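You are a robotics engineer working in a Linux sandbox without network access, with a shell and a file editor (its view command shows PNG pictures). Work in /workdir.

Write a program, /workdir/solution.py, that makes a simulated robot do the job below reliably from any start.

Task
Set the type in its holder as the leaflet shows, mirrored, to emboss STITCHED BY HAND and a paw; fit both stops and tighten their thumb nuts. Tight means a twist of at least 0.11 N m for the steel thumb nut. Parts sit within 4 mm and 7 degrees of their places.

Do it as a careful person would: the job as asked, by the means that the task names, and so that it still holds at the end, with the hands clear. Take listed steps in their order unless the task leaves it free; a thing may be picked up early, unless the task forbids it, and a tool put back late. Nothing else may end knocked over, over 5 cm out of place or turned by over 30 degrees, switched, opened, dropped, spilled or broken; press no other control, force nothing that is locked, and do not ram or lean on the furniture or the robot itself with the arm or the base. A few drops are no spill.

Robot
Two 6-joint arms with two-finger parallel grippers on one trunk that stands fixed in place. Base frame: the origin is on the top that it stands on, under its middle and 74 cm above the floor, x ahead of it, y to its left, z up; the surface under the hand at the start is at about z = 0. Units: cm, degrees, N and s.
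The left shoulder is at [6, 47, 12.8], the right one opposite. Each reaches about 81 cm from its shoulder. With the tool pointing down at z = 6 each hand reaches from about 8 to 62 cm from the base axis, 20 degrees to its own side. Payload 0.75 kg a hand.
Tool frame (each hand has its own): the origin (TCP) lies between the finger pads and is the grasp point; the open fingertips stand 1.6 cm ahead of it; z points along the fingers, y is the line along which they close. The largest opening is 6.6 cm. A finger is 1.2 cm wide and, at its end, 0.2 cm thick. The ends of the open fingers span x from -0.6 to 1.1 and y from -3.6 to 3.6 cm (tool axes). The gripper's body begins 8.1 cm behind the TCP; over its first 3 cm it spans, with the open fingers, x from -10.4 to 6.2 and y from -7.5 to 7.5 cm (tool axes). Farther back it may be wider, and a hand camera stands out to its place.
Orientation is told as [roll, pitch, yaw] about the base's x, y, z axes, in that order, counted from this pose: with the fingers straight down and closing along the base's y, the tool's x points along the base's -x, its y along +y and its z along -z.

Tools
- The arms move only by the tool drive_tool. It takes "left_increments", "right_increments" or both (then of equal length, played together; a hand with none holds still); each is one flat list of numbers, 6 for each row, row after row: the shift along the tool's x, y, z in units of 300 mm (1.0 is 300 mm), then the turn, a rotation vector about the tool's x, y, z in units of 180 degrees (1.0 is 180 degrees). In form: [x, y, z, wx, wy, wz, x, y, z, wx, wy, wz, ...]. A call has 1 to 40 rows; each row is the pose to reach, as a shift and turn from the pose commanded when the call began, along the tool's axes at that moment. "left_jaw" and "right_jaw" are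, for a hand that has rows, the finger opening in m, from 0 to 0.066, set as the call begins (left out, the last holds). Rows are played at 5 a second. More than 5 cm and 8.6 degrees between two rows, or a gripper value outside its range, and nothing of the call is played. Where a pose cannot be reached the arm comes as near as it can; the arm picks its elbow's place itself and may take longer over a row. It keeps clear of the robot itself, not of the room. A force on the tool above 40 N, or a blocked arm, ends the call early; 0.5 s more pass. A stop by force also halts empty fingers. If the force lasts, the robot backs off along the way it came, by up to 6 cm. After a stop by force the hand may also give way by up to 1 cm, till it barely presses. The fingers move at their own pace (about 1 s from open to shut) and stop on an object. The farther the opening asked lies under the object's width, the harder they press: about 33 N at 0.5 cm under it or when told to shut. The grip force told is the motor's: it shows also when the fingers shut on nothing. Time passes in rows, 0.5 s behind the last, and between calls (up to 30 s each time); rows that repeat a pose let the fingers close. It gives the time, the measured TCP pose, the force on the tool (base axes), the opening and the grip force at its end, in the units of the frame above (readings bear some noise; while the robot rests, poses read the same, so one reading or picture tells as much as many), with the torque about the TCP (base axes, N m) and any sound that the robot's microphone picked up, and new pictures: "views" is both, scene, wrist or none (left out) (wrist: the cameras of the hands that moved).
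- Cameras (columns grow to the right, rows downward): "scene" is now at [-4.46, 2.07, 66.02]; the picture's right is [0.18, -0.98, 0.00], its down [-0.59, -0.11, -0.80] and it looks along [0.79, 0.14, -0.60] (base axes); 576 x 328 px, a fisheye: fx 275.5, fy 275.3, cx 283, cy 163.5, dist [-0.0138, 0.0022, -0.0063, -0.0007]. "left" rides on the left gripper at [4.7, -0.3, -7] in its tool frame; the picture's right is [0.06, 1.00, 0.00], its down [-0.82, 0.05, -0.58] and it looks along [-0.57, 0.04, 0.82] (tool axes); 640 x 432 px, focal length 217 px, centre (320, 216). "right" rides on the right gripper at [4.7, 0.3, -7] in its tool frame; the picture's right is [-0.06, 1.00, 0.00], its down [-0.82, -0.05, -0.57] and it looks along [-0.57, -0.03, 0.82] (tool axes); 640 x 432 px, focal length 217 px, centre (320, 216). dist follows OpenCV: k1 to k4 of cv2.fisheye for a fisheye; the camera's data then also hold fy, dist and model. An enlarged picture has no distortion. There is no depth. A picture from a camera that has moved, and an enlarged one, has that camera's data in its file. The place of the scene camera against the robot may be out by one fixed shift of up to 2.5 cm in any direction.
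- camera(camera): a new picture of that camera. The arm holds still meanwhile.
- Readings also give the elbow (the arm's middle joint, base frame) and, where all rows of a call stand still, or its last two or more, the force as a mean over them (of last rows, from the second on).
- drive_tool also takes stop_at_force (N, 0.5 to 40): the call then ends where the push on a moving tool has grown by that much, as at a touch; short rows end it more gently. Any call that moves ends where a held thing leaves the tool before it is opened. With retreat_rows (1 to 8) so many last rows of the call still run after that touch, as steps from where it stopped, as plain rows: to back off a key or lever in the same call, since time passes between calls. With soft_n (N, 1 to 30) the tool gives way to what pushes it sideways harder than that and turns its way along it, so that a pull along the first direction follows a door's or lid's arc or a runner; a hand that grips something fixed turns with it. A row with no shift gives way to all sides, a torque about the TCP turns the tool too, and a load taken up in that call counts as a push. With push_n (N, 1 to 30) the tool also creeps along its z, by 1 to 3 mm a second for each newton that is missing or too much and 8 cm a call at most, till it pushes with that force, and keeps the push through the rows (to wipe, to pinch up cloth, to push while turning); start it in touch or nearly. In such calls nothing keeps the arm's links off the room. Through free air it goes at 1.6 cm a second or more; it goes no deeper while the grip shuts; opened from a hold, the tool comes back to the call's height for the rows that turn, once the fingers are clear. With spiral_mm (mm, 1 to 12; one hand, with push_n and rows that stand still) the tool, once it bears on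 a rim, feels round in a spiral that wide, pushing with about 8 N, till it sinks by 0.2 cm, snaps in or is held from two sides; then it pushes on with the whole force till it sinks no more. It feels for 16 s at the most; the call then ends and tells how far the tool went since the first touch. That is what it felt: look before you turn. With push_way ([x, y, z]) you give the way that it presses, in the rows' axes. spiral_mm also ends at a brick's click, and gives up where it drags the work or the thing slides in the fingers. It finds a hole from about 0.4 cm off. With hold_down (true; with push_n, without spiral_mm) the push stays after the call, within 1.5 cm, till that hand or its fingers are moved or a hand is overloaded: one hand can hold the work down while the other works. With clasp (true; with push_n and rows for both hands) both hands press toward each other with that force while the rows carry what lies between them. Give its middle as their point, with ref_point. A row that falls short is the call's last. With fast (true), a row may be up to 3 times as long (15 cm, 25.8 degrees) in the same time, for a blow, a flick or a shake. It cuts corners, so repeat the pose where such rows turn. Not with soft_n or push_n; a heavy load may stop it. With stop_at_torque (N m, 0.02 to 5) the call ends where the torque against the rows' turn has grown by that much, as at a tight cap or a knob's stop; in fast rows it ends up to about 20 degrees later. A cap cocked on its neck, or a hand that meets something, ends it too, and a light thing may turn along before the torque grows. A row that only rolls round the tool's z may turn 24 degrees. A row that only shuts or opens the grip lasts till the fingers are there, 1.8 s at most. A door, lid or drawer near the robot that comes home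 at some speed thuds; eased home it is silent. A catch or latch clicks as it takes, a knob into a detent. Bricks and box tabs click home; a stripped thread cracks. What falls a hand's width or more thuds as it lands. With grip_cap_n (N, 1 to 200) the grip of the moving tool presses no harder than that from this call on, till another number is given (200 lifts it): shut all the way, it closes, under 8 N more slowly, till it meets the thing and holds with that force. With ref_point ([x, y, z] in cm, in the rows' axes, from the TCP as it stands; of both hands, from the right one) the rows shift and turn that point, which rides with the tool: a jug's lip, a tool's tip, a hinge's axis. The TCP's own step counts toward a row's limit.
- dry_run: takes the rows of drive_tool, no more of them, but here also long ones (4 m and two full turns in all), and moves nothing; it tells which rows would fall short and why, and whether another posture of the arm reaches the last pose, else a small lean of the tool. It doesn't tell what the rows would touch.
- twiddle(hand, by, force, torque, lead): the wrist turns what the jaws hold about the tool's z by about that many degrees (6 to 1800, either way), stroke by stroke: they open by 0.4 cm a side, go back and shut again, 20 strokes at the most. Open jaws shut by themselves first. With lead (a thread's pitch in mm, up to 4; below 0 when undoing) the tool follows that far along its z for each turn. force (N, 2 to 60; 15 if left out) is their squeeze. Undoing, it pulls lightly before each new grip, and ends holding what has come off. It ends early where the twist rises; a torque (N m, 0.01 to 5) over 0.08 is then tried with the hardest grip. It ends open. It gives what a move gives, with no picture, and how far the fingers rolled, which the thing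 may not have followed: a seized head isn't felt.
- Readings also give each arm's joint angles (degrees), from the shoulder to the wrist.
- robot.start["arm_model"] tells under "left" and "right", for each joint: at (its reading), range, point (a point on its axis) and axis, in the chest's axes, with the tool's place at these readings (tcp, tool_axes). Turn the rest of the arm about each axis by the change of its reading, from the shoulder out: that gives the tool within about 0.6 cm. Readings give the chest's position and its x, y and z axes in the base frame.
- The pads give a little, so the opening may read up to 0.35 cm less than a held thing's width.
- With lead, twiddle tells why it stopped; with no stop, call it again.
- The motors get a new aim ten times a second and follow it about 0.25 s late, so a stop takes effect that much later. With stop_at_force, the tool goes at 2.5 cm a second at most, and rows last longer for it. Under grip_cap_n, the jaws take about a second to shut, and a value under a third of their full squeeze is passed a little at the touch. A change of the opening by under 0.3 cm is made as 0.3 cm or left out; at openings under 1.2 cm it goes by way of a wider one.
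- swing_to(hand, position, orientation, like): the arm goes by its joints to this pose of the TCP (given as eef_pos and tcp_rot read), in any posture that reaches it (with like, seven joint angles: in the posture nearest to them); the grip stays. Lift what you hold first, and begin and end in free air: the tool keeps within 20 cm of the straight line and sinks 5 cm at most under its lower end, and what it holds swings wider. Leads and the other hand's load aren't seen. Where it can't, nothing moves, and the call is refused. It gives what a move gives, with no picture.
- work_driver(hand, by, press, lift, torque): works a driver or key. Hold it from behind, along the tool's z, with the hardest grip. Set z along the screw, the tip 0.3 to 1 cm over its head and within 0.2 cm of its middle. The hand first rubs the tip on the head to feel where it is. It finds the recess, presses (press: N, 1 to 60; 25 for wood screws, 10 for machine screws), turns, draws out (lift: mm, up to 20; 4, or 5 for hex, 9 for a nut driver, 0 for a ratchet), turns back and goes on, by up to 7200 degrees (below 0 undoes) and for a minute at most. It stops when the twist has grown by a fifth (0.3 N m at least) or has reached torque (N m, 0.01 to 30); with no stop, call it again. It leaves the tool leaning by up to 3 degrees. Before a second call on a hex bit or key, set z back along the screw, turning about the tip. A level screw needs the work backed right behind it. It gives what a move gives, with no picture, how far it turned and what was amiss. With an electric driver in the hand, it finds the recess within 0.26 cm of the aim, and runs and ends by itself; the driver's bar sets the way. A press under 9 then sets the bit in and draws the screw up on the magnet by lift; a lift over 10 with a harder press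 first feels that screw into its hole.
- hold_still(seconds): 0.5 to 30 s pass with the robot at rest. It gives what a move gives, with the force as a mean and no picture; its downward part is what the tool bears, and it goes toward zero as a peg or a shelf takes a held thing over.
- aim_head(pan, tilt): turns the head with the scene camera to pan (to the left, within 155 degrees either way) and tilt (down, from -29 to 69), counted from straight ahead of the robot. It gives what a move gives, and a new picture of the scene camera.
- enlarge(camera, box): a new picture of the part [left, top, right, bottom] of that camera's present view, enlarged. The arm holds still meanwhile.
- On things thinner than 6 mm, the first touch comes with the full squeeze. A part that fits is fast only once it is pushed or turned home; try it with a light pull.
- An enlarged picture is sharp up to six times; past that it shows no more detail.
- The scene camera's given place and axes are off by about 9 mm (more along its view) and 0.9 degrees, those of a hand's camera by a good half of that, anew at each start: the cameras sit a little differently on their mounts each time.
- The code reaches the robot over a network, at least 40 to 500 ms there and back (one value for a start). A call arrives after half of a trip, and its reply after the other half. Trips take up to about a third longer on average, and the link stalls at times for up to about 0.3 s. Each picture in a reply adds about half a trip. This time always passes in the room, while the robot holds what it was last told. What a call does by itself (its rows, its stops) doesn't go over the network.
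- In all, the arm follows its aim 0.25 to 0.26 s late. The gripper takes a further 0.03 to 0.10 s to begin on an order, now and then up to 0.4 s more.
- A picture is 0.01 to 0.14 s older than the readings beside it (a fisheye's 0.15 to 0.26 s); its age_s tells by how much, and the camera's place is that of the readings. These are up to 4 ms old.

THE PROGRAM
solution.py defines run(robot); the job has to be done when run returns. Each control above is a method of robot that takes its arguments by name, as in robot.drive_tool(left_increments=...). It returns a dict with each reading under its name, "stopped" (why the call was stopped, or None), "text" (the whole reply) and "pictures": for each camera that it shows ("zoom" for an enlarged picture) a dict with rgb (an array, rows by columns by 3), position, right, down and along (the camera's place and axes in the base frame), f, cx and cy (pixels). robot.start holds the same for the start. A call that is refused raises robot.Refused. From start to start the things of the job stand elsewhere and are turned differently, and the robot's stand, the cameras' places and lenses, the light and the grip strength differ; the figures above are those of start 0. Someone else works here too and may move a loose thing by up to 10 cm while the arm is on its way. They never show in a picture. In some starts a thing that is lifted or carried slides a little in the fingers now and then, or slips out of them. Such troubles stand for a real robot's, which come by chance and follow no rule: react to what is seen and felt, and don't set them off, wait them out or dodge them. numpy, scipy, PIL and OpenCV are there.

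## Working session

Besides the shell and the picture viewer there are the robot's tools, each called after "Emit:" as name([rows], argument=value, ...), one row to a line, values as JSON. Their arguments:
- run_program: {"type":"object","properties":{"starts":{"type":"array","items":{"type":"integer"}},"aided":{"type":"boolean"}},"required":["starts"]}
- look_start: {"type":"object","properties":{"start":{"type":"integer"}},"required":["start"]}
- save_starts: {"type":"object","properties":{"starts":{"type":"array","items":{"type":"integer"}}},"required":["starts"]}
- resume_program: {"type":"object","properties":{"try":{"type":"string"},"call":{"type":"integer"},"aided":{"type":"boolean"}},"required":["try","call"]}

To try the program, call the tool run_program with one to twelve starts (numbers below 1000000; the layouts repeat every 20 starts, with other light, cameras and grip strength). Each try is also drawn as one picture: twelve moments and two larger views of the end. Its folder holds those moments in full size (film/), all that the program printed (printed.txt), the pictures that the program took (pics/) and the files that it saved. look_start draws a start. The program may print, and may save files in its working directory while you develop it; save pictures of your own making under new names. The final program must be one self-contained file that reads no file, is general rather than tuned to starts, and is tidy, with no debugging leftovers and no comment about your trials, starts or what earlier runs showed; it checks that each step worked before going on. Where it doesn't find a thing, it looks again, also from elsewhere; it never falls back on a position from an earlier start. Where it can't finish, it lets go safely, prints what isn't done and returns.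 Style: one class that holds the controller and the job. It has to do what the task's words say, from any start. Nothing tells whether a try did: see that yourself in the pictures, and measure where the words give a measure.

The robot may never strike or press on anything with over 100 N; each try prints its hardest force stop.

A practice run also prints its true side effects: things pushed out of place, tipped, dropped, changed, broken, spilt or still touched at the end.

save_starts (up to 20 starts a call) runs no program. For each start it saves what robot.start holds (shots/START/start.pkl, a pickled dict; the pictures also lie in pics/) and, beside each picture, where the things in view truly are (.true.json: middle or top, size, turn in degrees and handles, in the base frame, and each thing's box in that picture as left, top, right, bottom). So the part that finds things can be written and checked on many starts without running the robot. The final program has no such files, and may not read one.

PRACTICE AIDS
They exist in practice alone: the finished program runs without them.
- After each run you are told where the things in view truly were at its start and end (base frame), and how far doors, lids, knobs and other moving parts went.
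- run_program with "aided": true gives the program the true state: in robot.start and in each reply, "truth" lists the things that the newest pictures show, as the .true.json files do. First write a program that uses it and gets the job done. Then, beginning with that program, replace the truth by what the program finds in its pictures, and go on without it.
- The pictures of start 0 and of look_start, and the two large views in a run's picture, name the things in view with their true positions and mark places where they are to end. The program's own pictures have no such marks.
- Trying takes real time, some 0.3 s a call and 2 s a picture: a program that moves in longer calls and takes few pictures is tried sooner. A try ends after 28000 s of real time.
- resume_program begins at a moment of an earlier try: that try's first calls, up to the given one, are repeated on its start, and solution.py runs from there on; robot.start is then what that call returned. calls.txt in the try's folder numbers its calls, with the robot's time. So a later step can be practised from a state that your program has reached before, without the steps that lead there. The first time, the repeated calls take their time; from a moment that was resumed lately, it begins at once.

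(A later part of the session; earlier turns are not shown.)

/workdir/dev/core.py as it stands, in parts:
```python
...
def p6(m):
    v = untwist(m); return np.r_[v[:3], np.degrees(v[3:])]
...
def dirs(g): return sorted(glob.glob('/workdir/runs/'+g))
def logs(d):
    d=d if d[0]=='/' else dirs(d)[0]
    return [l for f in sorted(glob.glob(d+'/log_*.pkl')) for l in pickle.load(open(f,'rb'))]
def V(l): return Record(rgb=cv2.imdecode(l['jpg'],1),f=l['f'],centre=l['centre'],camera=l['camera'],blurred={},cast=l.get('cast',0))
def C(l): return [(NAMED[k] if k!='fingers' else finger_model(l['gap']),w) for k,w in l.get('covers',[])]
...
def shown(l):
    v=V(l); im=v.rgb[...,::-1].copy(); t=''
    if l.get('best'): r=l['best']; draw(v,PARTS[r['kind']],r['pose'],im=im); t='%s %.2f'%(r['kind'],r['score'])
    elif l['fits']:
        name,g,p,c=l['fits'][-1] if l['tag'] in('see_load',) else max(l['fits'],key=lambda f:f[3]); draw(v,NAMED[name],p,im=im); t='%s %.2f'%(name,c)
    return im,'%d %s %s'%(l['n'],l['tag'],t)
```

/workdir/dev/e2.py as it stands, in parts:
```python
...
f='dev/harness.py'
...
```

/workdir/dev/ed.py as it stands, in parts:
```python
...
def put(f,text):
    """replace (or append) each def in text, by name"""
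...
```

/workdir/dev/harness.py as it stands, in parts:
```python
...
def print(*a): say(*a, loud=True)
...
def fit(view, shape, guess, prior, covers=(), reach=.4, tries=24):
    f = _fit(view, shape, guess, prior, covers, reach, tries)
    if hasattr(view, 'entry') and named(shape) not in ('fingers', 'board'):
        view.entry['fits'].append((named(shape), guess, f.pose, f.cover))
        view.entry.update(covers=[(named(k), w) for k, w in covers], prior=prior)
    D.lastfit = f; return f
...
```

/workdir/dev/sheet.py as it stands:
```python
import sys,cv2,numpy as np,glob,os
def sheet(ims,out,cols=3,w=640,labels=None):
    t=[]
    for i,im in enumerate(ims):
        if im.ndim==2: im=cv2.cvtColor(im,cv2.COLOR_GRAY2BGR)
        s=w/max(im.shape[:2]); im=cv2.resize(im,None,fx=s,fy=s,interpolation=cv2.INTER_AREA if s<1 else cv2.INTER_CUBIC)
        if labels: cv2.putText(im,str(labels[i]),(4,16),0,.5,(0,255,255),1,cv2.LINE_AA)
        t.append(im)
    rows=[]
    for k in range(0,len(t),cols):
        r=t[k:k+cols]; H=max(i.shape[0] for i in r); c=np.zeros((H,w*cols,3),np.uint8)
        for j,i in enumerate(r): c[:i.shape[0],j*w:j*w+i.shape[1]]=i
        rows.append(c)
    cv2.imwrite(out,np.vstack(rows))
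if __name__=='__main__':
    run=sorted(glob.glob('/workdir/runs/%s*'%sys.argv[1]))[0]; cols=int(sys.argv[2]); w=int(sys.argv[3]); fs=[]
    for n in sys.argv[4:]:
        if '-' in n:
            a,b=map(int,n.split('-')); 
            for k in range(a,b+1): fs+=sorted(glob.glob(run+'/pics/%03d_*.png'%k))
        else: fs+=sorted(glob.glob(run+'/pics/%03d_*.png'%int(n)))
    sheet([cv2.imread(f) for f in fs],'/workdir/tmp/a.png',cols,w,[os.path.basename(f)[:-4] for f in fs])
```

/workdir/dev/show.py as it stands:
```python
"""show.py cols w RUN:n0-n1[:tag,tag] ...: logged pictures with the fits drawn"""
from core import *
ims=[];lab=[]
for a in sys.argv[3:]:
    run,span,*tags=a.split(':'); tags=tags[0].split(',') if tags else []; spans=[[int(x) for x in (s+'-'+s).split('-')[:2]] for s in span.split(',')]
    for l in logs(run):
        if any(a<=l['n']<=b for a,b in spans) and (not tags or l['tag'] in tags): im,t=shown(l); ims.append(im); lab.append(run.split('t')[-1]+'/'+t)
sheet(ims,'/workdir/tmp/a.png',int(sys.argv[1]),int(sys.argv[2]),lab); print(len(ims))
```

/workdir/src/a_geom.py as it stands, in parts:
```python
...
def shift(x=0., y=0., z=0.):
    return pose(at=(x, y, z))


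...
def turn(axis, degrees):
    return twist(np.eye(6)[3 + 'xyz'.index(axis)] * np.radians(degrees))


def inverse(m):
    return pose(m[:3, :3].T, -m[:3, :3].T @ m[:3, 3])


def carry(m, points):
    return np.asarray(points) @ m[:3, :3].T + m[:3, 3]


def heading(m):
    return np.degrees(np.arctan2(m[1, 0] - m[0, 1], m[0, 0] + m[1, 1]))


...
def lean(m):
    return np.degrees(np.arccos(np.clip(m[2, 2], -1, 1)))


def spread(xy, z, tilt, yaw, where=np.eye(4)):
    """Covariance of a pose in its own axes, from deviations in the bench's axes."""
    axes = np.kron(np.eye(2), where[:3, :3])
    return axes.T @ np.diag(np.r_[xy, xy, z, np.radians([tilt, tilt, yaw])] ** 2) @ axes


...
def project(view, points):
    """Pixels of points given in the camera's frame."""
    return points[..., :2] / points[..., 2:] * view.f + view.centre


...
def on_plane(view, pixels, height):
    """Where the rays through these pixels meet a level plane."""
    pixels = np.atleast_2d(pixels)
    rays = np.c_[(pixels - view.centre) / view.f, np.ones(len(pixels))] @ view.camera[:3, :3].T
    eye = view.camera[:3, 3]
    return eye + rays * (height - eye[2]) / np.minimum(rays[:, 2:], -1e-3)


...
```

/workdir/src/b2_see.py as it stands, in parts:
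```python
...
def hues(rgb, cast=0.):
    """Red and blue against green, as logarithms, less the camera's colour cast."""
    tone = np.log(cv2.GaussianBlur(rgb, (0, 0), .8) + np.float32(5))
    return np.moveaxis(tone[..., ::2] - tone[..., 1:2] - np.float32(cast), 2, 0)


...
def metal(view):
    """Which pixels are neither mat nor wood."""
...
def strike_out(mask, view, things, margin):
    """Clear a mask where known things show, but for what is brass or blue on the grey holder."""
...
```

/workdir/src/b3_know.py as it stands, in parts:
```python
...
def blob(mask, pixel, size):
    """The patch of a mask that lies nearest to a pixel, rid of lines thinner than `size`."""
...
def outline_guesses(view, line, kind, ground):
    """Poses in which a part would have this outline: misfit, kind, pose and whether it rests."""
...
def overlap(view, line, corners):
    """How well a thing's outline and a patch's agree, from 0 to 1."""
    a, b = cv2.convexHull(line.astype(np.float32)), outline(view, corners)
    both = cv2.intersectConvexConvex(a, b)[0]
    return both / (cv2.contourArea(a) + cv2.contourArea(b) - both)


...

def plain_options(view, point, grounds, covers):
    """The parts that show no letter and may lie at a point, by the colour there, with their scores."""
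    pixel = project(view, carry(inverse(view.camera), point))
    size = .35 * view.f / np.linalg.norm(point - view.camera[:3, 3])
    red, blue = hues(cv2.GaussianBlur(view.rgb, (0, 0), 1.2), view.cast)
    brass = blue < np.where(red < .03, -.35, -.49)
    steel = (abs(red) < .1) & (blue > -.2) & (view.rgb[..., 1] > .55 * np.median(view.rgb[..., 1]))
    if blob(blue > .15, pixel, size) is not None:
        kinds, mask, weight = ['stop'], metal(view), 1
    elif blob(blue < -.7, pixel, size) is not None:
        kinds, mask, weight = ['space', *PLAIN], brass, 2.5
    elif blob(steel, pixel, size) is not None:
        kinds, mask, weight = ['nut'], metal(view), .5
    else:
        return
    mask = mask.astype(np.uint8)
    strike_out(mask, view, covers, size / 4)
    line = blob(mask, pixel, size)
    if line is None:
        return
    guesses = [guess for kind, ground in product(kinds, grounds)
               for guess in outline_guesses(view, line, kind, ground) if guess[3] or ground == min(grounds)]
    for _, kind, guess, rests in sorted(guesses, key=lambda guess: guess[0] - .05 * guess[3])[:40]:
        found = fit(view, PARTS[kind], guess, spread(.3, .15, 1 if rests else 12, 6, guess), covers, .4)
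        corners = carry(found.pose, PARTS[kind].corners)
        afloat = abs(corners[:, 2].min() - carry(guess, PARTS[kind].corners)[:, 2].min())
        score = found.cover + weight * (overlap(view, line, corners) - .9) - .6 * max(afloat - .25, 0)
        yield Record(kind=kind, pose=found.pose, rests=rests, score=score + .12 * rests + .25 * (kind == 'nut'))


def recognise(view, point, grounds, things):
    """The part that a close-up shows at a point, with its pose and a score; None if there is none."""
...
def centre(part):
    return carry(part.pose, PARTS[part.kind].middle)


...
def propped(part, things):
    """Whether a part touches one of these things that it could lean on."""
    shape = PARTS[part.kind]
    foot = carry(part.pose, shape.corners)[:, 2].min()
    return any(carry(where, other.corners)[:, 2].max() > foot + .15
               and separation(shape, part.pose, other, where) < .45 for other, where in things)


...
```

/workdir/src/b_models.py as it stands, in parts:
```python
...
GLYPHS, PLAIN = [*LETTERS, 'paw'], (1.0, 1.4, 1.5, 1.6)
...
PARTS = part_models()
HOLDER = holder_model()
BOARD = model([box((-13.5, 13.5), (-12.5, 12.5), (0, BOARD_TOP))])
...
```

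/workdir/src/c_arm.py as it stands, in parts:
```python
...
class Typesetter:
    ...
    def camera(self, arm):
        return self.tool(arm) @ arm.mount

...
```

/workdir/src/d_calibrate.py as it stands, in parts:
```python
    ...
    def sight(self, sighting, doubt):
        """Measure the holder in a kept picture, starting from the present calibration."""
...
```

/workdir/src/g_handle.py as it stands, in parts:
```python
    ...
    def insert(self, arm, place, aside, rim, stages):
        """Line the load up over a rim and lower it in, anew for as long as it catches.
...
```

```bash
cd /workdir; cat > /tmp/cov.py <<'E'
from core import *
for d in dirs('024*')+dirs('022*'):
    L=logs(d); out=[]
    for tag in ('see_holder','see_load','see_fitted','refit','spot_holder'):
        c=np.array([l['fits'][-1][3] if tag!='spot_holder' else max(f[3] for f in l['fits']) for l in L if l['tag']==tag and l['fits']])
        c=c[c>.25]
        out.append('%s %s'%(tag[-6:],np.percentile(c,[0,5,50]).round(2)))
    print(d[-12:],*out)
E
cd dev; PYTHONPATH=. python /tmp/cov.py; cd ..; python dev/show.py 3 560 024_start118:156-168:see_holder 024_start103:1012-1017:see_fitted
```

```text
7Traceback (most recent call last):
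  File "/tmp/cov.py", line 1, in <module>
    from core import *
  File "/workdir/dev/core.py", line 1, in <module>
    import numpy as np, cv2, pickle, sys, glob, time
ModuleNotFoundError: No module named 'cv2'
```

View /workdir/tmp/a.png

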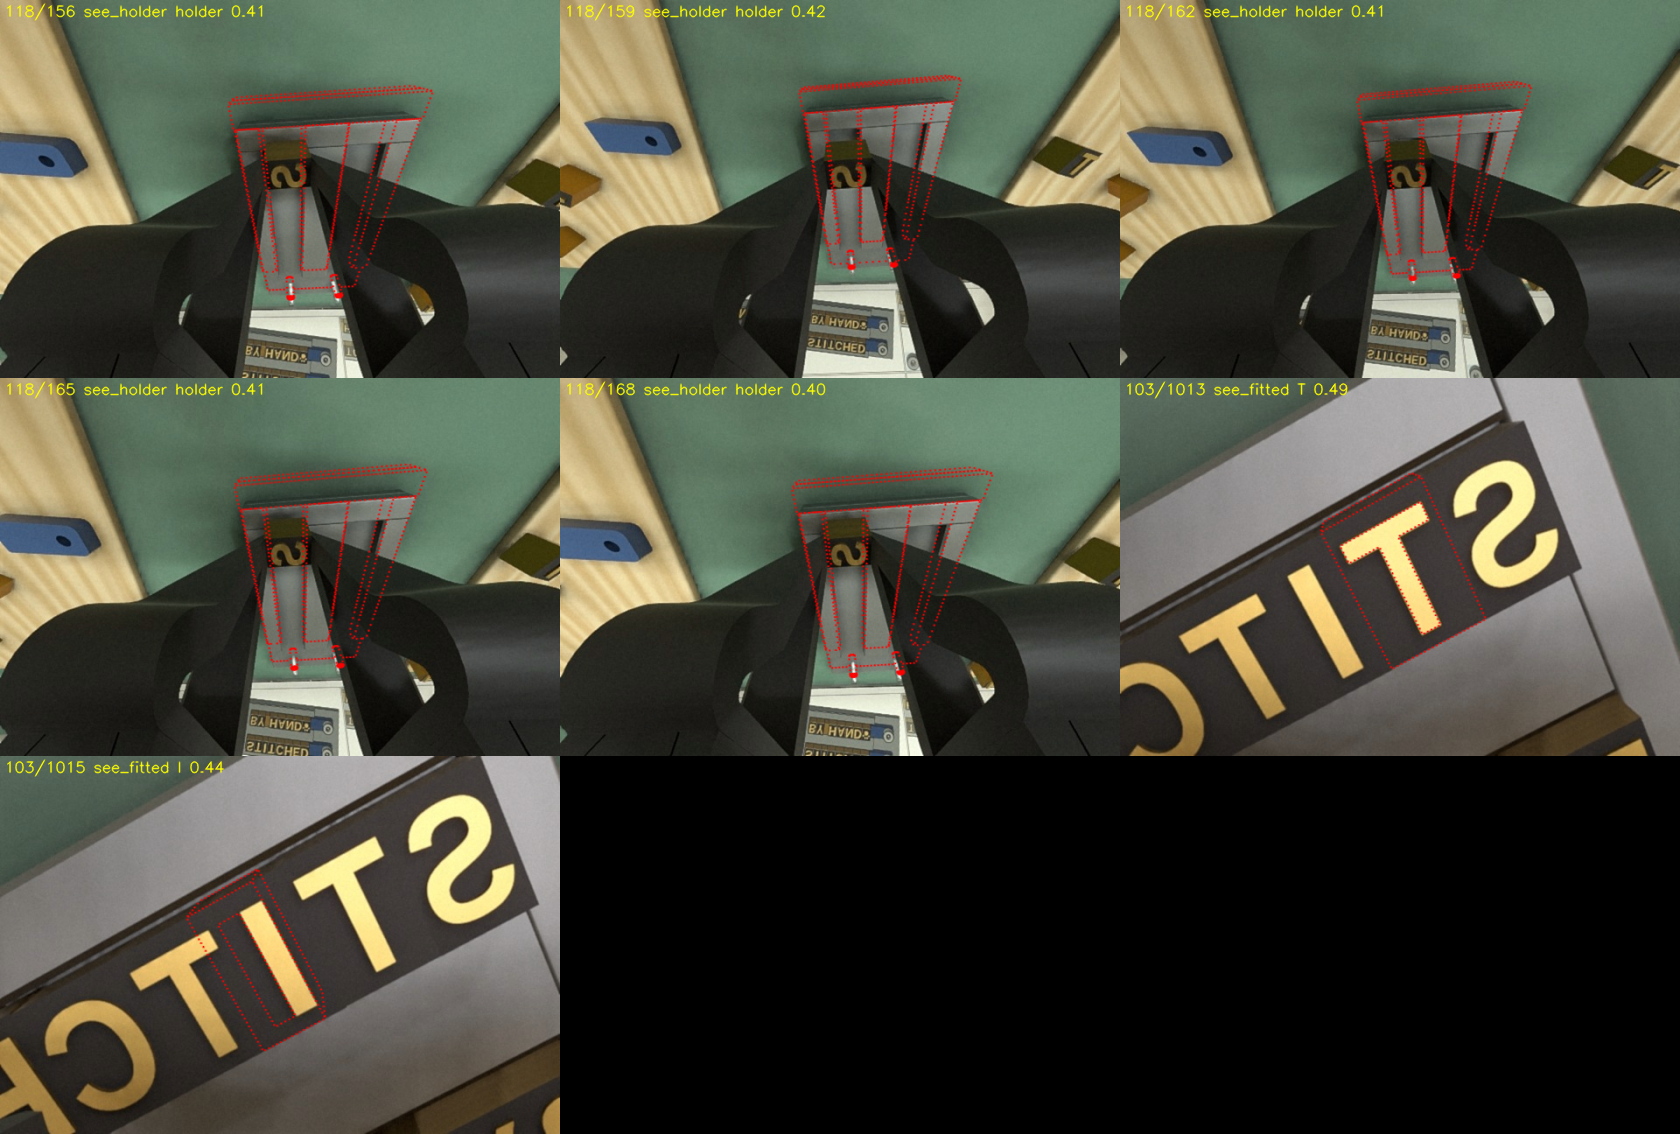

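```bash
cd /workdir; echo $PYTHONPATH; cp /tmp/cov.py dev/t_cov.py; python dev/t_cov.py; sed -n 1,46p runs/024_start118/trace.txt | grep -v examine | cut -c1-200
```

```text
024_start100 holder [0.51 0.6  0.78] e_load [0.66 0.7  0.85] fitted [0.54 0.56 0.77] refit [0.58 0.66 0.89] holder [0.67 0.68 0.7 ]
024_start101 holder [0.51 0.57 0.79] e_load [0.65 0.68 0.85] fitted [0.57 0.62 0.8 ] refit [0.54 0.61 0.91] holder [0.67 0.67 0.7 ]
024_start103 holder [0.51 0.66 0.72] e_load [0.4  0.68 0.81] fitted [0.42 0.47 0.62] refit [0.34 0.38 0.7 ] holder [0.56 0.57 0.63]
024_start106 holder [0.56 0.64 0.78] e_load [0.6  0.67 0.85] fitted [0.51 0.55 0.8 ] refit [0.57 0.66 0.91] holder [0.76 0.77 0.78]
024_start108 holder [0.53 0.63 0.78] e_load [0.44 0.68 0.85] fitted [0.49 0.53 0.77] refit [0.47 0.53 0.9 ] holder [0.69 0.69 0.72]
024_start109 holder [0.61 0.66 0.8 ] e_load [0.59 0.66 0.86] fitted [0.56 0.57 0.76] refit [0.59 0.64 0.91] holder [0.61 0.62 0.64]
024_start110 holder [0.52 0.58 0.75] e_load [0.65 0.68 0.84] fitted [0.56 0.58 0.79] refit [0.56 0.65 0.89] holder [0.65 0.66 0.69]
024_start111 holder [0.53 0.59 0.8 ] e_load [0.6  0.67 0.85] fitted [0.44 0.58 0.75] refit [0.63 0.68 0.92] holder [0.58 0.58 0.59]
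024_start113 holder [0.55 0.61 0.77] e_load [0.62 0.66 0.85] fitted [0.55 0.56 0.73] refit [0.56 0.67 0.89] holder [0.61 0.61 0.7 ]
024_start115 holder [0.51 0.6  0.73] e_load [0.57 0.65 0.79] fitted [0.47 0.52 0.69] refit [0.36 0.58 0.84] holder [0.62 0.64 0.7 ]
024_start117 holder [0.56 0.6  0.76] e_load [0.61 0.7  0.87] fitted [0.56 0.6  0.74] refit [0.6  0.7  0.92] holder [0.62 0.62 0.64]
024_start118 holder [0.4  0.54 0.74] e_load [0.54 0.68 0.84] fitted [0.48 0.54 0.79] refit [0.57 0.68 0.9 ] holder [0.63 0.65 0.68]
/022_start70 holder [0.53 0.65 0.77] e_load [0.64 0.68 0.87] fitted [0.59 0.63 0.8 ] refit [0.6  0.66 0.89] holder [0.58 0.59 0.64]
/022_start82 holder [0.49 0.54 0.73] e_load [0.59 0.64 0.81] fitted [0.45 0.51 0.76] refit [0.57 0.58 0.85] holder [0.77 0.77 0.78]
/022_start84 holder [0.57 0.63 0.78] e_load [0.62 0.68 0.86] fitted [0.54 0.57 0.76] refit [0.56 0.63 0.9 ] holder [0.57 0.58 0.63]
/022_start85 holder [0.54 0.6  0.76] e_load [0.61 0.65 0.84] fitted [0.41 0.62 0.76] refit [0.56 0.61 0.9 ] holder [0.66 0.66 0.67]
/022_start86 holder [0.56 0.67 0.75] e_load [0.56 0.64 0.81] fitted [0.35 0.51 0.74] refit [0.59 0.69 0.9 ] holder [0.62 0.65 0.7 ]
/022_start87 holder [0.55 0.61 0.74] e_load [0.59 0.7  0.82] fitted [0.51 0.54 0.73] refit [0.52 0.64 0.88] holder [0.59 0.59 0.6 ]
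/022_start89 holder [0.29 0.64 0.76] e_load [0.65 0.67 0.84] fitted [0.58 0.62 0.79] refit [0.59 0.64 0.87] holder [0.62 0.62 0.63]
/022_start92 holder [0.59 0.67 0.79] e_load [0.6  0.66 0.84] fitted [0.54 0.59 0.78] refit [0.59 0.66 0.88] holder [0.68 0.68 0.68]
/022_start94 holder [0.56 0.63 0.76] e_load [0.6  0.67 0.81] fitted [0.5  0.58 0.73] refit [0.56 0.64 0.86] holder [0.59 0.59 0.6 ]
/022_start95 holder [0.54 0.63 0.72] e_load [0.54 0.62 0.77] fitted [0.51 0.54 0.71] refit [0.55 0.63 0.85] holder [0.62 0.63 0.71]
/022_start98 holder [0.57 0.61 0.74] e_load [0.64 0.68 0.85] fitted [0.56 0.59 0.78] refit [0.55 0.66 0.89] holder [0.68 0.68 0.71]
/022_start99 holder [0.54 0.61 0.76] e_load [0.59 0.67 0.83] fitted [0.31 0.58 0.76] refit [0.6  0.69 0.89] holder [0.78 0.78 0.79]
  17    16   spot [37.02 -0.08] 175 
  46    57   spot [37.08 -2.89] 172 [-0.08  2.12  0.    0.    0.   -2.28]
 113   128 parts nut:0.94 1.4:1.00@89 N:1.18 paw:1.09 stop:0.85@23 1.5:1.15@89 space:1.10@89 C:1.14 T:1.12 T:1.09 nut:0.98 S:1.22 A:1.17 D:1.12 D:1.16 1.0:1.17@89 H:1.16 B:1.14 H:1.17 stop:1.11 leads 
 119   144   touch: miss [ 0.87  0.44 -0.2 ] F [15.5, -18.3, -2.0]
 126   157   spot [33.81 -0.3 ] -176 [ 1.08 -0.01  0.    0.    0.    0.16]
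 126   157 drawn [-3.68  0.37] -351.8
 126   157 == advance S
 131   163  inspect S -> S 1.11 lean 0 [ 27.17 -27.6    1.89]
 131   163  plan right tilt 1 room 0.36 open 3.2 goal None cpu 0.3
 141   175   holder [-0.02  0.    0.04 -0.12 -0.55  0.34] c0.44 z 0.04 lean 0.6
 141   175   gauge S [-0.28  0.3   2.9 ]
 144   176   holder [-0.03  0.01  0.03 -0.03  0.34  0.11] c0.42 z 0.06 lean 0.3
 144   176   gauge S [-0.52 -0.06  2.43]
 147   178   holder [ 0.01 -0.01  0.01 -0.03 -0.37 -0.22] c0.41 z 0.07 lean 0.6
 147   178   gauge S [-0.44  0.12  1.03]
 150   179   holder [-0.01 -0.01 -0.02  0.16  0.09  0.07] c0.42 z 0.05 lean 0.5
 150   179   gauge S [-0.52  0.16  1.07]
 153   180   holder [-0.02 -0.01  0.01 -0.29  0.15  0.22] c0.41 z 0.06 lean 0.5
 153   180   gauge S [-0.58 -0.02  1.26]
 154   182   touch: miss [0.15 0.17 0.74] F [3.5, 3.3, 20.0]
 156   182   holder [ 0.04  0.04 -0.    0.24  0.03 -0.24] c0.41 z 0.06 lean 0.3
 156   182   gauge S [-0.63 -0.15  0.79]
 159   184   holder [-0.04 -0.    0.03 -0.01  0.21  0.04] c0.42 z 0.09 lean 0.1
 159   184   gauge S [-0.72 -0.06  3.66]
```

```bash
cd /workdir; cat > dev/t_spot.py <<'E'
from core import *
L=logs('024_start118')
ims=[]
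for l in L:
    if l['tag']=='spot_holder' and l['fits'] and l['n']<200:
        print(l['n'],[(round(f[3],2),f[2][:2,3].round(1).tolist(),round(heading(f[2]))) for f in l['fits']])
        if l['n']>100: ims.append(shown(l)[0])
cv2.imwrite('/workdir/tmp/a.png',np.hstack(ims))
E
python dev/t_spot.py
```

```text
17 [(np.float64(0.67), [37.0, -0.1], 175), (np.float64(0.67), [37.0, -0.1], 175), (np.float64(0.61), [35.8, -0.0], 175), (np.float64(0.47), [37.0, -0.1], -5), (np.float64(0.49), [37.3, -0.1], -5), (np.float64(0.49), [37.3, -0.1], -5)]
46 [(np.float64(0.59), [38.4, -3.0], 173), (np.float64(0.68), [37.1, -2.9], 172), (np.float64(0.66), [35.9, -2.7], 173), (np.float64(0.48), [37.1, -2.9], -7), (np.float64(0.5), [37.3, -2.9], -7), (np.float64(0.5), [38.3, -3.0], -8), (np.float64(0.34), [37.6, -0.7], 173)]
126 [(np.float64(0.48), [34.5, -0.3], 4), (np.float64(0.53), [35.2, -0.2], 4), (np.float64(0.53), [36.2, -0.1], 4), (np.float64(0.68), [35.1, -0.2], -176), (np.float64(0.68), [35.1, -0.2], -176), (np.float64(0.68), [33.8, -0.3], -176), (np.float64(0.68), [35.1, -0.2], -176)]
177 [(np.float64(0.52), [34.9, -0.2], 4), (np.float64(0.51), [35.3, -0.2], 5), (np.float64(0.53), [36.3, -0.1], 4), (np.float64(0.61), [36.4, -0.1], -176), (np.float64(0.68), [35.2, -0.2], -176), (np.float64(0.67), [33.9, -0.3], -176), (np.float64(0.67), [33.9, -0.3], -176)]
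192 [(np.float64(0.52), [34.2, -0.8], 5), (np.float64(0.52), [34.8, -0.7], 5), (np.float64(0.52), [35.9, -0.6], 5), (np.float64(0.72), [34.8, -0.7], -175), (np.float64(0.72), [34.8, -0.7], -175), (np.float64(0.64), [33.4, -0.8], -176), (np.float64(0.72), [34.8, -0.7], -175)]
```

View /workdir/tmp/a.png

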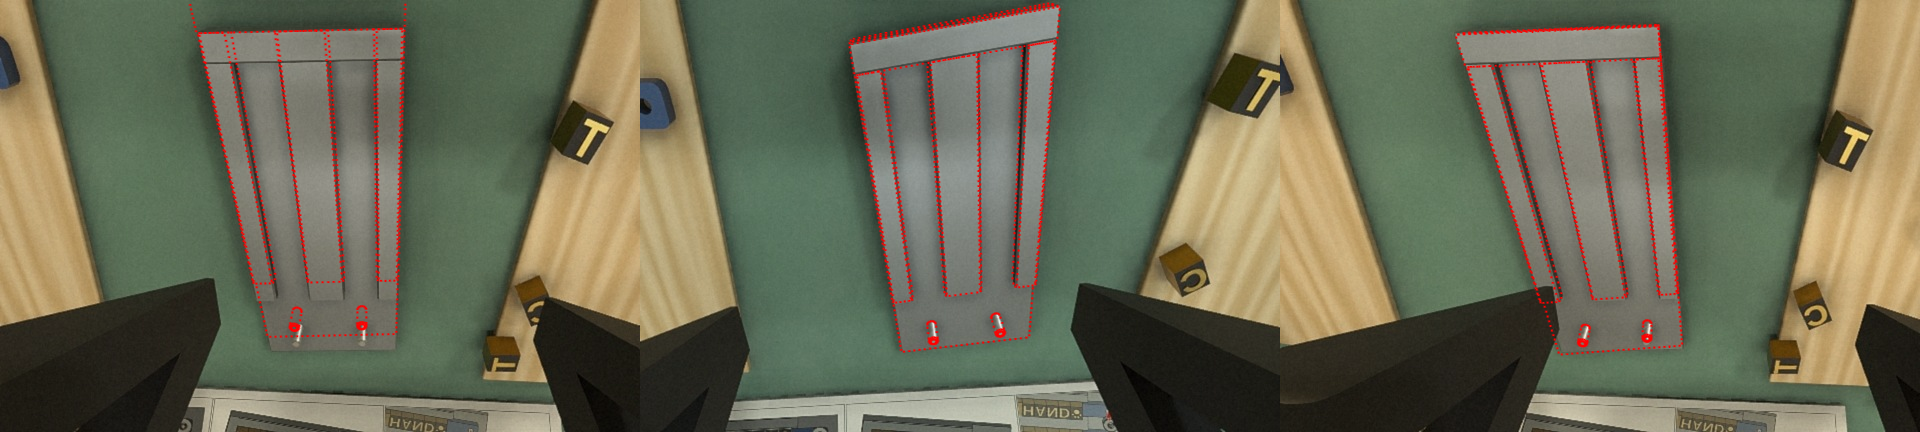

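```bash
cd /workdir; cat > dev/t_fitted.py <<'E'
from core import *
import collections
R=collections.defaultdict(list)
for run in ('024_start103','024_start115','022_start82','022_start85','022_start99','024_start111'):
    L=[l for l in logs(run) if l['tag']=='see_fitted' and l['fits']]
    if len(L)>90: L=L[:90]
    for l in L:
        name,g,p,c=l['fits'][-1]; cov=C(l); v=V(l)
        cov2=cov+[(s,w@shift(x,0,.03)) for s,w in cov[1:] if s is not HOLDER for x in(-.06,.06)]
        f=fit(v,PARTS[name],g,l['prior'],cov2,.5,60)
        R[name].append((c,f.cover,*p6(inverse(g)@p)[[0,1,2]],*p6(inverse(g)@f.pose)[[0,1,2]],lean(inverse(g)@p),lean(inverse(g)@f.pose)))
        if min(c,f.cover)<.45 or abs(R[name][-1][5])>.2: print(run,l['n'],name,np.array(R[name][-1]))
for k,v in R.items():
    v=np.array(v); v=v[v[:,0]>.3]; print(k,len(v),'old',np.percentile(v[:,0],[0,50]),'new',np.percentile(v[:,1],[0,50]),'max off',abs(v[:,2:]).max(0))
E
time python dev/t_fitted.py
```

```text
024_start103 1015 I [ 0.44  0.51 -0.32 -0.02  0.03 -0.   -0.02  0.08  0.34  0.25]
024_start103 1128 T [ 0.45  0.47 -0.    0.    0.07 -0.03  0.04  0.11  0.24  1.37]
024_start103 1131 T [0.45 0.44 0.03 0.   0.04 0.03 0.   0.03 0.59 0.61]
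022_start82 1505 C [0.45 0.74 0.02 0.01 0.04 0.02 0.01 0.04 0.21 0.14]
022_start85 799 I [ 0.41  0.96 -0.29 -0.04  0.02  0.   -0.04  0.03  0.69  0.12]
022_start85 820 space [ 0.84  0.44 -0.04  0.06  0.01 -0.11  0.07  0.01  0.69  0.83]
022_start99 1339 C [ 0.31  0.82 -0.13  0.09  0.01 -0.    0.04 -0.    0.8   0.17]
022_start99 1362 N [0. 0. 0. 0. 0. 0. 0. 0. 0. 0.]
024_start111 556 I [ 0.44  0.58 -0.28  0.02  0.07  0.02  0.02  0.1   1.49  1.37]
S 30 old [0.65 0.79] new [0.65 0.81] max off [0.1  0.1  0.13 0.1  0.1  0.13 1.11 1.14]
T 58 old [0.45 0.6 ] new [0.44 0.63] max off [0.06 0.07 0.12 0.06 0.07 0.12 1.29 1.74]
I 32 old [0.41 0.57] new [0.46 0.66] max off [0.46 0.08 0.17 0.07 0.08 0.17 3.67 1.37]
C 28 old [0.31 0.59] new [0.53 0.7 ] max off [0.13 0.1  0.11 0.06 0.1  0.1  1.22 1.15]
H 45 old [0.57 0.74] new [0.59 0.77] max off [0.05 0.06 0.13 0.05 0.06 0.12 1.37 1.31]
E 22 old [0.53 0.7 ] new [0.56 0.74] max off [0.23 0.07 0.07 0.06 0.06 0.07 1.83 1.46]
D 42 old [0.55 0.75] new [0.56 0.77] max off [0.09 0.06 0.12 0.09 0.06 0.12 1.62 1.49]
B 22 old [0.68 0.76] new [0.69 0.74] max off [0.1  0.04 0.14 0.1  0.05 0.14 0.84 0.86]
Y 22 old [0.7  0.76] new [0.69 0.79] max off [0.08 0.08 0.15 0.08 0.09 0.15 1.14 1.38]
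space 22 old [0.76 0.93] new [0.44 0.95] max off [0.08 0.09 0.06 0.11 0.1  0.06 1.03 0.83]
A 20 old [0.59 0.72] new [0.55 0.72] max off [0.1  0.15 0.1  0.08 0.16 0.1  1.22 1.26]
N 20 old [0.52 0.68] new [0.57 0.69] max off [0.11 0.12 0.12 0.16 0.12 0.12 1.19 1.14]
paw 19 old [0.54 0.65] new [0.51 0.64] max off [0.1  0.05 0.15 0.1  0.05 0.15 1.36 1.31]
stop 21 old [0.75 0.84] new [0.72 0.83] max off [0.18 0.11 0.22 0.18 0.11 0.22 1.12 1.14]
nut 68 old [0.58 0.66] new [0.54 0.63] max off [0.09 0.06 0.14 0.09 0.06 0.14 0.92 1.44]
real	0m15.924s
user	0m15.378s
sys	0m0.185s
```

```bash
cd /workdir; cat > dev/t_stop.py <<'E'
from core import *
L=[l for l in logs('024_start103') if l['tag']=='examine' and l['n'] in (993,995,1007,1051,1106)]
for l in L:
    v=V(l); things=C(l); grounds=l['grounds']; point=l['point']
    point = on_plane(v, project(v, carry(inverse(v.camera), point)), np.mean(grounds) + 1)[0]
    covers=[(s,w) for s,w in things if s is not BOARD]
    O=sorted(plain_options(v,point,grounds,covers),key=lambda o:-o.score)
    print(l['n'],grounds,[(round(o.score,2),round(lean(o.pose)),round(centre(o)[2],1),bool(propped(o,things))) for o in O[:9]])
E
python dev/t_stop.py | sed 's/np.float64//g'
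```

```text
993 [0.0, 0.8] [((0.63), 1, (0.6), True), ((0.59), 10, (0.8), True), ((0.59), 1, (0.6), True), ((0.53), 0, (0.9), True), ((0.5), 27, (1.4), True), ((0.45), 0, (1.1), True), ((0.43), 26, (1.1), True), ((0.38), 26, (1.3), True), ((0.35), 28, (1.3), True)]
995 [0.0, 0.8] []
1007 [0.0] [((0.78), 18, (1.4), True), ((0.76), 0, (0.5), True), ((0.71), 6, (0.7), True), ((0.62), 0, (0.5), True), ((0.54), 19, (1.4), True), ((0.53), 29, (1.1), True), ((0.46), 22, (1.0), True), ((0.36), 14, (0.9), True), ((0.07), 90, (0.9), True)]
1051 [0.0, 0.8] [((0.63), 0, (0.6), True), ((0.57), 0, (0.6), True), ((0.54), 2, (0.7), True), ((0.52), 0, (1.2), False), ((0.46), 0, (1.1), True), ((0.43), 27, (1.0), True), ((0.42), 17, (1.4), True), ((0.42), 24, (1.3), True), ((0.38), 29, (1.2), True)]
1106 [0.0, 0.8] [((0.61), 0, (0.7), True), ((0.55), 2, (0.8), True), ((0.54), 1, (0.9), True), ((0.54), 0, (0.7), True), ((0.48), 0, (1.1), True), ((0.43), 29, (1.0), True), ((0.4), 26, (1.3), True), ((0.38), 18, (1.0), True), ((0.36), 15, (1.4), True)]
```

```bash
cd /workdir; cat > dev/t_fitted.py <<'E'
from core import *
import collections
def small(v,k):
    return Record(rgb=cv2.resize(v.rgb,None,fx=k,fy=k,interpolation=cv2.INTER_AREA),f=v.f*k,centre=v.centre*k,camera=v.camera,blurred={},cast=v.cast)
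R=collections.defaultdict(list)
for run in ('024_start103','024_start115','022_start82','022_start85','022_start99','024_start111','024_start108'):
    L=[l for l in logs(run) if l['tag']=='see_fitted' and l['fits']][:90]
    for l in L:
        name,g,p,c=l['fits'][-1]; cov=C(l); v=V(l)
        if c<.2: continue
        cov2=cov+[(s,w@shift(x,0,.03)) for s,w in cov[1:] if s is not HOLDER for x in(-.06,.06)]
        kind='glyph' if name in GLYPHS else name
        for tag,vv,cc,reach in (('old',v,cov,.5),('joint',v,cov2,.5),('s.65',small(v,.65),cov,.5),('s.65 joint',small(v,.65),cov2,.5),('s.5',small(v,.5),cov,.5),('s.65 r.35',small(v,.65),cov,.35)):
            f=fit(vv,PARTS[name],g,l['prior'],cc,reach,60)
            R[kind,tag].append((f.cover,abs(p6(inverse(g)@f.pose)[:2]).max(),lean(inverse(g)@f.pose)))
        if name in GLYPHS:
            for other in 'TIH':
                if other!=name: R[kind,'wrong s.65'].append((fit(small(v,.65),PARTS[other],g,l['prior'],cov,.5,60).cover,0,0))
for k,v in sorted(R.items()):
    v=np.array(v); print(k,len(v),np.percentile(v[:,0],[0,2,10,50,98]),'off',np.sort(v[:,1])[-4:],'lean',v[:,2].max().round(1))
E
time python dev/t_fitted.py
```

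```text
('glyph', 'joint') 422 [0.44 0.48 0.56 0.74 0.95] off [0.16 0.16 0.17 0.27] lean 1.7
('glyph', 'old') 422 [0.36 0.47 0.53 0.71 0.91] off [0.29 0.33 0.34 0.46] lean 3.7
('glyph', 's.5') 422 [0.   0.53 0.6  0.75 0.93] off [0.17 0.17 0.19 0.27] lean 1.8
('glyph', 's.65') 422 [0.   0.5  0.57 0.74 0.93] off [0.14 0.18 0.19 0.27] lean 1.5
('glyph', 's.65 joint') 422 [0.   0.54 0.64 0.81 0.97] off [0.1  0.11 0.13 0.27] lean 1.5
('glyph', 's.65 r.35') 422 [0.   0.5  0.58 0.73 0.93] off [0.14 0.18 0.19 0.26] lean 1.5
('glyph', 'wrong s.65') 1107 [0.   0.31 0.37 0.49 0.66] off [0. 0. 0. 0.] lean 0.0
('nut', 'joint') 83 [0.54 0.56 0.57 0.76 0.85] off [0.06 0.06 0.07 0.09] lean 1.4
('nut', 'old') 83 [0.54 0.56 0.57 0.76 0.85] off [0.06 0.06 0.07 0.09] lean 1.4
('nut', 's.5') 83 [0.56 0.57 0.59 0.68 0.83] off [0.05 0.05 0.07 0.08] lean 0.8
('nut', 's.65') 83 [0.57 0.58 0.6  0.75 0.83] off [0.05 0.06 0.07 0.08] lean 1.2
('nut', 's.65 joint') 83 [0.57 0.58 0.6  0.75 0.83] off [0.05 0.06 0.07 0.08] lean 1.2
('nut', 's.65 r.35') 83 [0.56 0.57 0.6  0.75 0.83] off [0.05 0.06 0.07 0.08] lean 1.2
('space', 'joint') 26 [0.44 0.52 0.83 0.95 0.98] off [0.09 0.09 0.1  0.11] lean 1.3
('space', 'old') 26 [0.7  0.76 0.84 0.93 0.97] off [0.06 0.06 0.07 0.09] lean 1.3
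('space', 's.5') 26 [0.68 0.78 0.88 0.93 0.99] off [0.05 0.06 0.08 0.1 ] lean 1.3
('space', 's.65') 26 [0.84 0.85 0.89 0.95 0.98] off [0.05 0.06 0.06 0.1 ] lean 1.5
('space', 's.65 joint') 26 [0.43 0.64 0.87 0.95 0.98] off [0.06 0.06 0.1  0.15] lean 1.3
('space', 's.65 r.35') 26 [0.39 0.42 0.87 0.94 0.98] off [0.05 0.06 0.06 0.1 ] lean 1.1
('stop', 'joint') 25 [0.72 0.72 0.75 0.82 0.9 ] off [0.12 0.14 0.15 0.18] lean 1.1
('stop', 'old') 25 [0.66 0.7  0.75 0.82 0.9 ] off [0.14 0.15 0.18 0.28] lean 1.1
('stop', 's.5') 25 [0.73 0.74 0.76 0.85 0.9 ] off [0.11 0.12 0.13 0.14] lean 0.8
('stop', 's.65') 25 [0.72 0.73 0.76 0.84 0.9 ] off [0.12 0.13 0.14 0.16] lean 1.0
('stop', 's.65 joint') 25 [0.74 0.74 0.77 0.84 0.9 ] off [0.12 0.12 0.14 0.16] lean 1.0
('stop', 's.65 r.35') 25 [0.72 0.73 0.79 0.84 0.9 ] off [0.12 0.13 0.14 0.16] lean 1.1
real	1m29.666s
user	1m26.312s
sys	0m1.637s
```

```bash
cd /workdir; ls dev; cp -r src src_bak8; cat dev/ed.py; ls runs | wc -l; ls -d runs/*/log_00.pkl | cut -d/ -f2 | tr '\n' ' '
```

```text
__pycache__
ba_finger.py
ba_holder.py
band.py
band2.py
band3.py
band4.py
blk.py
build.py
c1.py
c2.py
c3.py
core.py
e1.py
e2.py
e3.py
ed.py
ex.py
f1.py
f10.py
f2.py
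f3.py
f4.py
f5.py
f6.py
f7.py
f8.py
f9.py
g1.py
g1r.py
g2.py
g3.py
g4.py
gly.py
gly2.py
h1.py
h2.py
h3.py
harness.py
kin.py
lay.py
n1.py
p1.py
pnp6.py
probe.py
s1.py
sh2.py
sheet.py
show.py
stopnut.py
stopnut2.py
t1.py
t2.py
t3.py
t4.py
t_cov.py
t_fitted.py
t_spot.py
t_stop.py
tr.sh
vis.py
import os,re
os.chdir('/workdir')
def sub(f,a,b):
    f='src/%s.py'%f if '/' not in f else f
    s=open(f).read(); assert a in s,(f,a); open(f,'w').write(s.replace(a,b,1))
def put(f,text):
    """replace (or append) each def in text, by name"""
    f='src/%s.py'%f; s=open(f).read(); text=text.strip('\n')+'\n'
    ind=re.match(r' *',text).group(0)
    for chunk in re.split(r'\n+(?=%sdef )'%ind,text):
        name=re.match(r' *def (\w+)',chunk).group(1); chunk=chunk.rstrip('\n')+'\n'
        m=re.search(r'^%sdef %s\(.*\n(?:(?:%s .*)?\n)*'%(ind,name,ind),s,re.M)
        if m:
            old=m.group(0); tail=old[len(old.rstrip('\n'))+1:]
            s=s[:m.start()]+chunk+tail+s[m.end():]
        else: s=s.rstrip('\n')+'\n'+('\n' if ind else '\n\n')+chunk
    open(f,'w').write(s)
def drop(f,name):
    f='src/%s.py'%f; s=open(f).read()
    m=re.search(r'^( *)def %s\(.*\n(?:(?:\1 .*)?\n)*'%name,s,re.M); assert m,name
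    open(f,'w').write(s[:m.start()]+s[m.end():])
85
019_start41 019_start43 019_start44 019_start48 019_start49 019_start50 019_start51 019_start52 019_start54 019_start56 019_start57 019_start58 020_start41 021_start61 021_start63 021_start68 021_start69 021_start70 021_start71 021_start73 021_start75 021_start77 021_start78 021_start81 021_start88 022_start70 022_start82 022_start84 022_start85 022_start86 022_start87 022_start89 022_start92 022_start94 022_start95 022_start98 022_start99 023_start86 024_start100 024_start101 024_start103 024_start106 024_start108 024_start109 024_start110 024_start111 024_start113 024_start115 024_start117 024_start118 
```

```bash
cd /workdir; cat > /tmp/e1.py <<'E'
import sys; sys.path.insert(0,'/workdir/dev')
from ed import *
put('b3_know','''
def plain_outline(view, point, covers):
    """By the colour at a point: the kinds that may lie there, their outline and how far to trust it."""
    pixel = project(view, carry(inverse(view.camera), point))
    size = .35 * view.f / np.linalg.norm(point - view.camera[:3, 3])
    red, blue = hues(cv2.GaussianBlur(view.rgb, (0, 0), 1.2), view.cast)
    steel = (abs(red) < .1) & (blue > -.2) & (view.rgb[..., 1] > .55 * np.median(view.rgb[..., 1]))
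    if blob(blue > .15, pixel, size) is not None:
        kinds, mask, trust = ['stop'], metal(view), 1
    elif blob(blue < -.7, pixel, size) is not None:
        kinds, mask, trust = ['space', *PLAIN], np.uint8(blue < np.where(red < .03, -.35, -.49)), 2.5
    elif blob(steel, pixel, size) is not None:
        kinds, mask, trust = ['nut'], metal(view), .5
    else:
        return [], None, 0
    strike_out(mask, view, covers, size / 4)
    return kinds, blob(mask, pixel, size), trust
''')
s=open('src/b3_know.py').read()
i=s.index('def plain_outline'); new=s[i:]; s=s[:i].rstrip('\n')+'\n'
i=s.index('def plain_options'); s=s[:i]+new+'\n\n'+s[i:]
open('src/b3_know.py','w').write(s)
put('b3_know','''
def plain_options(view, point, grounds, covers):
    """The parts that show no letter and may lie at a point, with their scores."""
    def rate(kind, guess, rests):
        found = fit(view, PARTS[kind], guess, spread(.3, .15, 1 if rests else 12, 6, guess), covers, .4)
        corners = carry(found.pose, PARTS[kind].corners)
        afloat = abs(corners[:, 2].min() - carry(guess, PARTS[kind].corners)[:, 2].min())
        score = found.cover + trust * (overlap(view, line, corners) - .9) - .6 * max(afloat - .25, 0)
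        score += .12 * rests + .25 * (kind == 'nut')
        return Record(kind=kind, pose=found.pose, rests=rests, score=score)

    kinds, line, trust = plain_outline(view, point, covers)
    if line is None:
        return []
    guesses = [guess for kind, ground in product(kinds, grounds)
               for guess in outline_guesses(view, line, kind, ground) if guess[3] or ground == min(grounds)]
    guesses.sort(key=lambda guess: guess[0] - .05 * guess[3])
    options = [rate(*guess[1:]) for guess in guesses[:40]]
    best = max(options, key=lambda option: option.score)
    if best.score < .9:
        options += [rate(best.kind, guess, False) for guess in tippings(view, best, min(grounds))]
    return options
''')
s=open('src/b3_know.py').read()
i=s.index('def plain_outline')
s=s[:i]+'''def tippings(view, part, ground):
    """Poses in which a part leans each way from this one, on the ground and along the same line of sight."""
    middle, ray = shift(*centre(part)), centre(part) - view.camera[:3, 3]
    for yaw in range(0, 360, 30):
        where = middle @ turn('z', yaw) @ turn('x', 18) @ turn('z', -yaw) @ inverse(middle) @ part.pose
        foot = carry(where, PARTS[part.kind].corners)[:, 2].min()
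        yield shift(*ray * (ground - foot) / ray[2]) @ where


'''+s[i:]
open('src/b3_know.py','w').write(s)
E
python /tmp/e1.py; cat > dev/t_plain.py <<'E'
from core import *
n=0
for d in dirs(sys.argv[1]):
    seen=0
    for l in logs(d):
        b=l.get('best')
        if l['tag']!='examine' or not b or b['kind'] in GLYPHS or not .4<b['score']<.9: continue
        seen+=1
        if seen>14: break
        r=recognise(V(l),l['point'],l['grounds'],C(l)); n+=1
        if r and (abs(r.score-b['score'])>.05 or abs(lean(r.pose)-lean(b['pose']))>8) and abs(lean(r.pose)+lean(b['pose'])-180)>5:
            print(d[-12:],l['n'],l['by'][:5],b['kind'],'%.2f@%d'%(b['score'],lean(b['pose'])),'->',r.kind,'%.2f@%d'%(r.score,lean(r.pose)),centre(r),l['grounds'])
print(n)
E
time python dev/t_plain.py '024*'
```

```text
024_start101 119 scan stop 0.76@0 -> stop 0.79@19 [ 39.2  -36.59   1.6 ] [0.8, 0.0]
024_start101 971 inspe stop 0.69@17 -> stop 0.79@20 [ 39.39 -36.64   1.63] [0.0, 0.8]
024_start101 973 scan stop 0.71@17 -> stop 0.82@20 [ 39.23 -36.67   1.63] [0.8, 0.0]
024_start103 123 scan 1.6 0.56@68 -> 1.4 0.54@88 [33.66  5.59  0.85] [0.0]
024_start103 126 scan 1.4 0.53@89 -> 1.6 0.67@79 [33.78  5.81  1.35] [0.0]
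024_start103 127 scan 1.6 0.59@68 -> 1.6 0.65@82 [33.77  5.7   1.05] [0.0, 0.8]
024_start103 129 scan 1.6 0.48@90 -> 1.6 0.61@82 [33.81  5.67  0.89] [0.0, 0.8]
024_start103 130 scan 1.6 0.56@68 -> 1.4 0.52@89 [33.65  5.54  0.7 ] [0.0]
024_start103 274 inspe 1.5 0.81@77 -> 1.6 0.84@89 [ 39.83 -18.72   1.13] [0.0]
024_start108 1375 inspe nut 0.89@0 -> nut 0.77@0 [39.98 31.92  1.5 ] [0.8]
024_start108 1782 scan nut 0.45@89 -> nut 0.52@1 [13.73  6.48  0.75] [0.0]
024_start111 1401 scan nut 0.81@32 -> nut 0.87@32 [25.78 37.9   0.92] [0.0]
024_start113 783 inspe 1.6 0.84@89 -> 1.6 0.86@78 [ 22.5  -25.92   1.75] [0.8]
024_start115 1344 inspe nut 0.79@1 -> nut 0.74@0 [30.51 25.61  1.5 ] [0.8]
024_start115 1346 scan nut 0.62@1 -> nut 0.56@0 [30.48 25.65  1.5 ] [0.8]
024_start117 80 scan stop 0.72@27 -> stop 0.78@27 [38.41 37.37  1.33] [0.0, 0.8]
024_start118 85 scan stop 0.85@23 -> stop 0.79@23 [46.84 24.18  1.33] [0.0, 0.8]
024_start118 1093 inspe stop 0.89@23 -> stop 0.83@23 [47.1  23.91  1.22] [0.0, 0.8]
87
real	1m0.045s
user	1m1.939s
sys	0m0.575s
```

```bash
cd /workdir; sed -i 's/in (993,995,1007,1051,1106)/in (993,996,1007,1051,1053,1106,1111)/' dev/t_stop.py; python dev/t_stop.py | sed 's/np.float64//g; s/(\([0-9.]*\))/\1/g'; python dev/show.py 4 420 024_start103:123-130,274-288:examine,refit,see_load
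```

```text
993 [0.0, 0.8] [(0.84, 19, 1.5, True), (0.84, 19, 1.4, True), (0.84, 19, 1.5, True), (0.63, 1, 0.6, True), (0.59, 10, 0.8, True), (0.59, 1, 0.6, True), (0.57, 9, 0.8, True), (0.53, 0, 0.9, True), (0.53, 2, 0.7, True)]
996 [0.0] [(0.83, 19, 1.5, True), (0.83, 19, 1.4, True), (0.64, 1, 0.7, True), (0.57, 1, 0.7, True), (0.54, 9, 0.7, True), (0.54, 3, 0.7, True), (0.54, 3, 0.7, True), (0.53, 6, 0.7, True), (0.53, 6, 0.8, True)]
1007 [0.0] [(0.8, 19, 1.5, True), (0.8, 19, 1.5, True), (0.79, 18, 1.4, True), (0.78, 18, 1.4, True), (0.77, 18, 1.4, True), (0.77, 19, 1.6, False), (0.76, 0, 0.5, True), (0.75, 19, 1.6, False), (0.72, 13, 0.7, True)]
1051 [0.0, 0.8] [(0.89, 19, 1.4, True), (0.89, 19, 1.4, True), (0.89, 19, 1.4, True), (0.87, 18, 1.3, True), (0.63, 0, 0.6, True), (0.57, 0, 0.6, True), (0.54, 2, 0.7, True), (0.53, 6, 0.7, True), (0.52, 4, 0.7, True)]
1053 [0.0, 0.8] [(0.89, 19, 1.4, True), (0.89, 19, 1.4, True), (0.85, 18, 1.3, True), (0.64, 1, 0.6, True), (0.56, 14, 0.9, True), (0.55, 7, 0.7, True), (0.54, 2, 0.7, True), (0.54, 2, 0.7, True), (0.54, 8, 0.7, True)]
1106 [0.0, 0.8] [(0.87, 19, 1.4, True), (0.87, 19, 1.4, True), (0.62, 11, 0.9, True), (0.61, 0, 0.7, True), (0.58, 14, 1.0, True), (0.56, 5, 0.7, True), (0.55, 8, 0.7, True), (0.55, 2, 0.8, True), (0.54, 2, 0.8, True)]
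1111 [0.0] [(0.89, 19, 1.4, True), (0.88, 19, 1.4, True), (0.6, 1, 0.7, True), (0.6, 9, 0.8, True), (0.56, 14, 1.0, True), (0.55, 5, 0.7, True), (0.55, 7, 0.8, True), (0.55, 2, 0.8, True), (0.54, 7, 0.7, True)]
11
```

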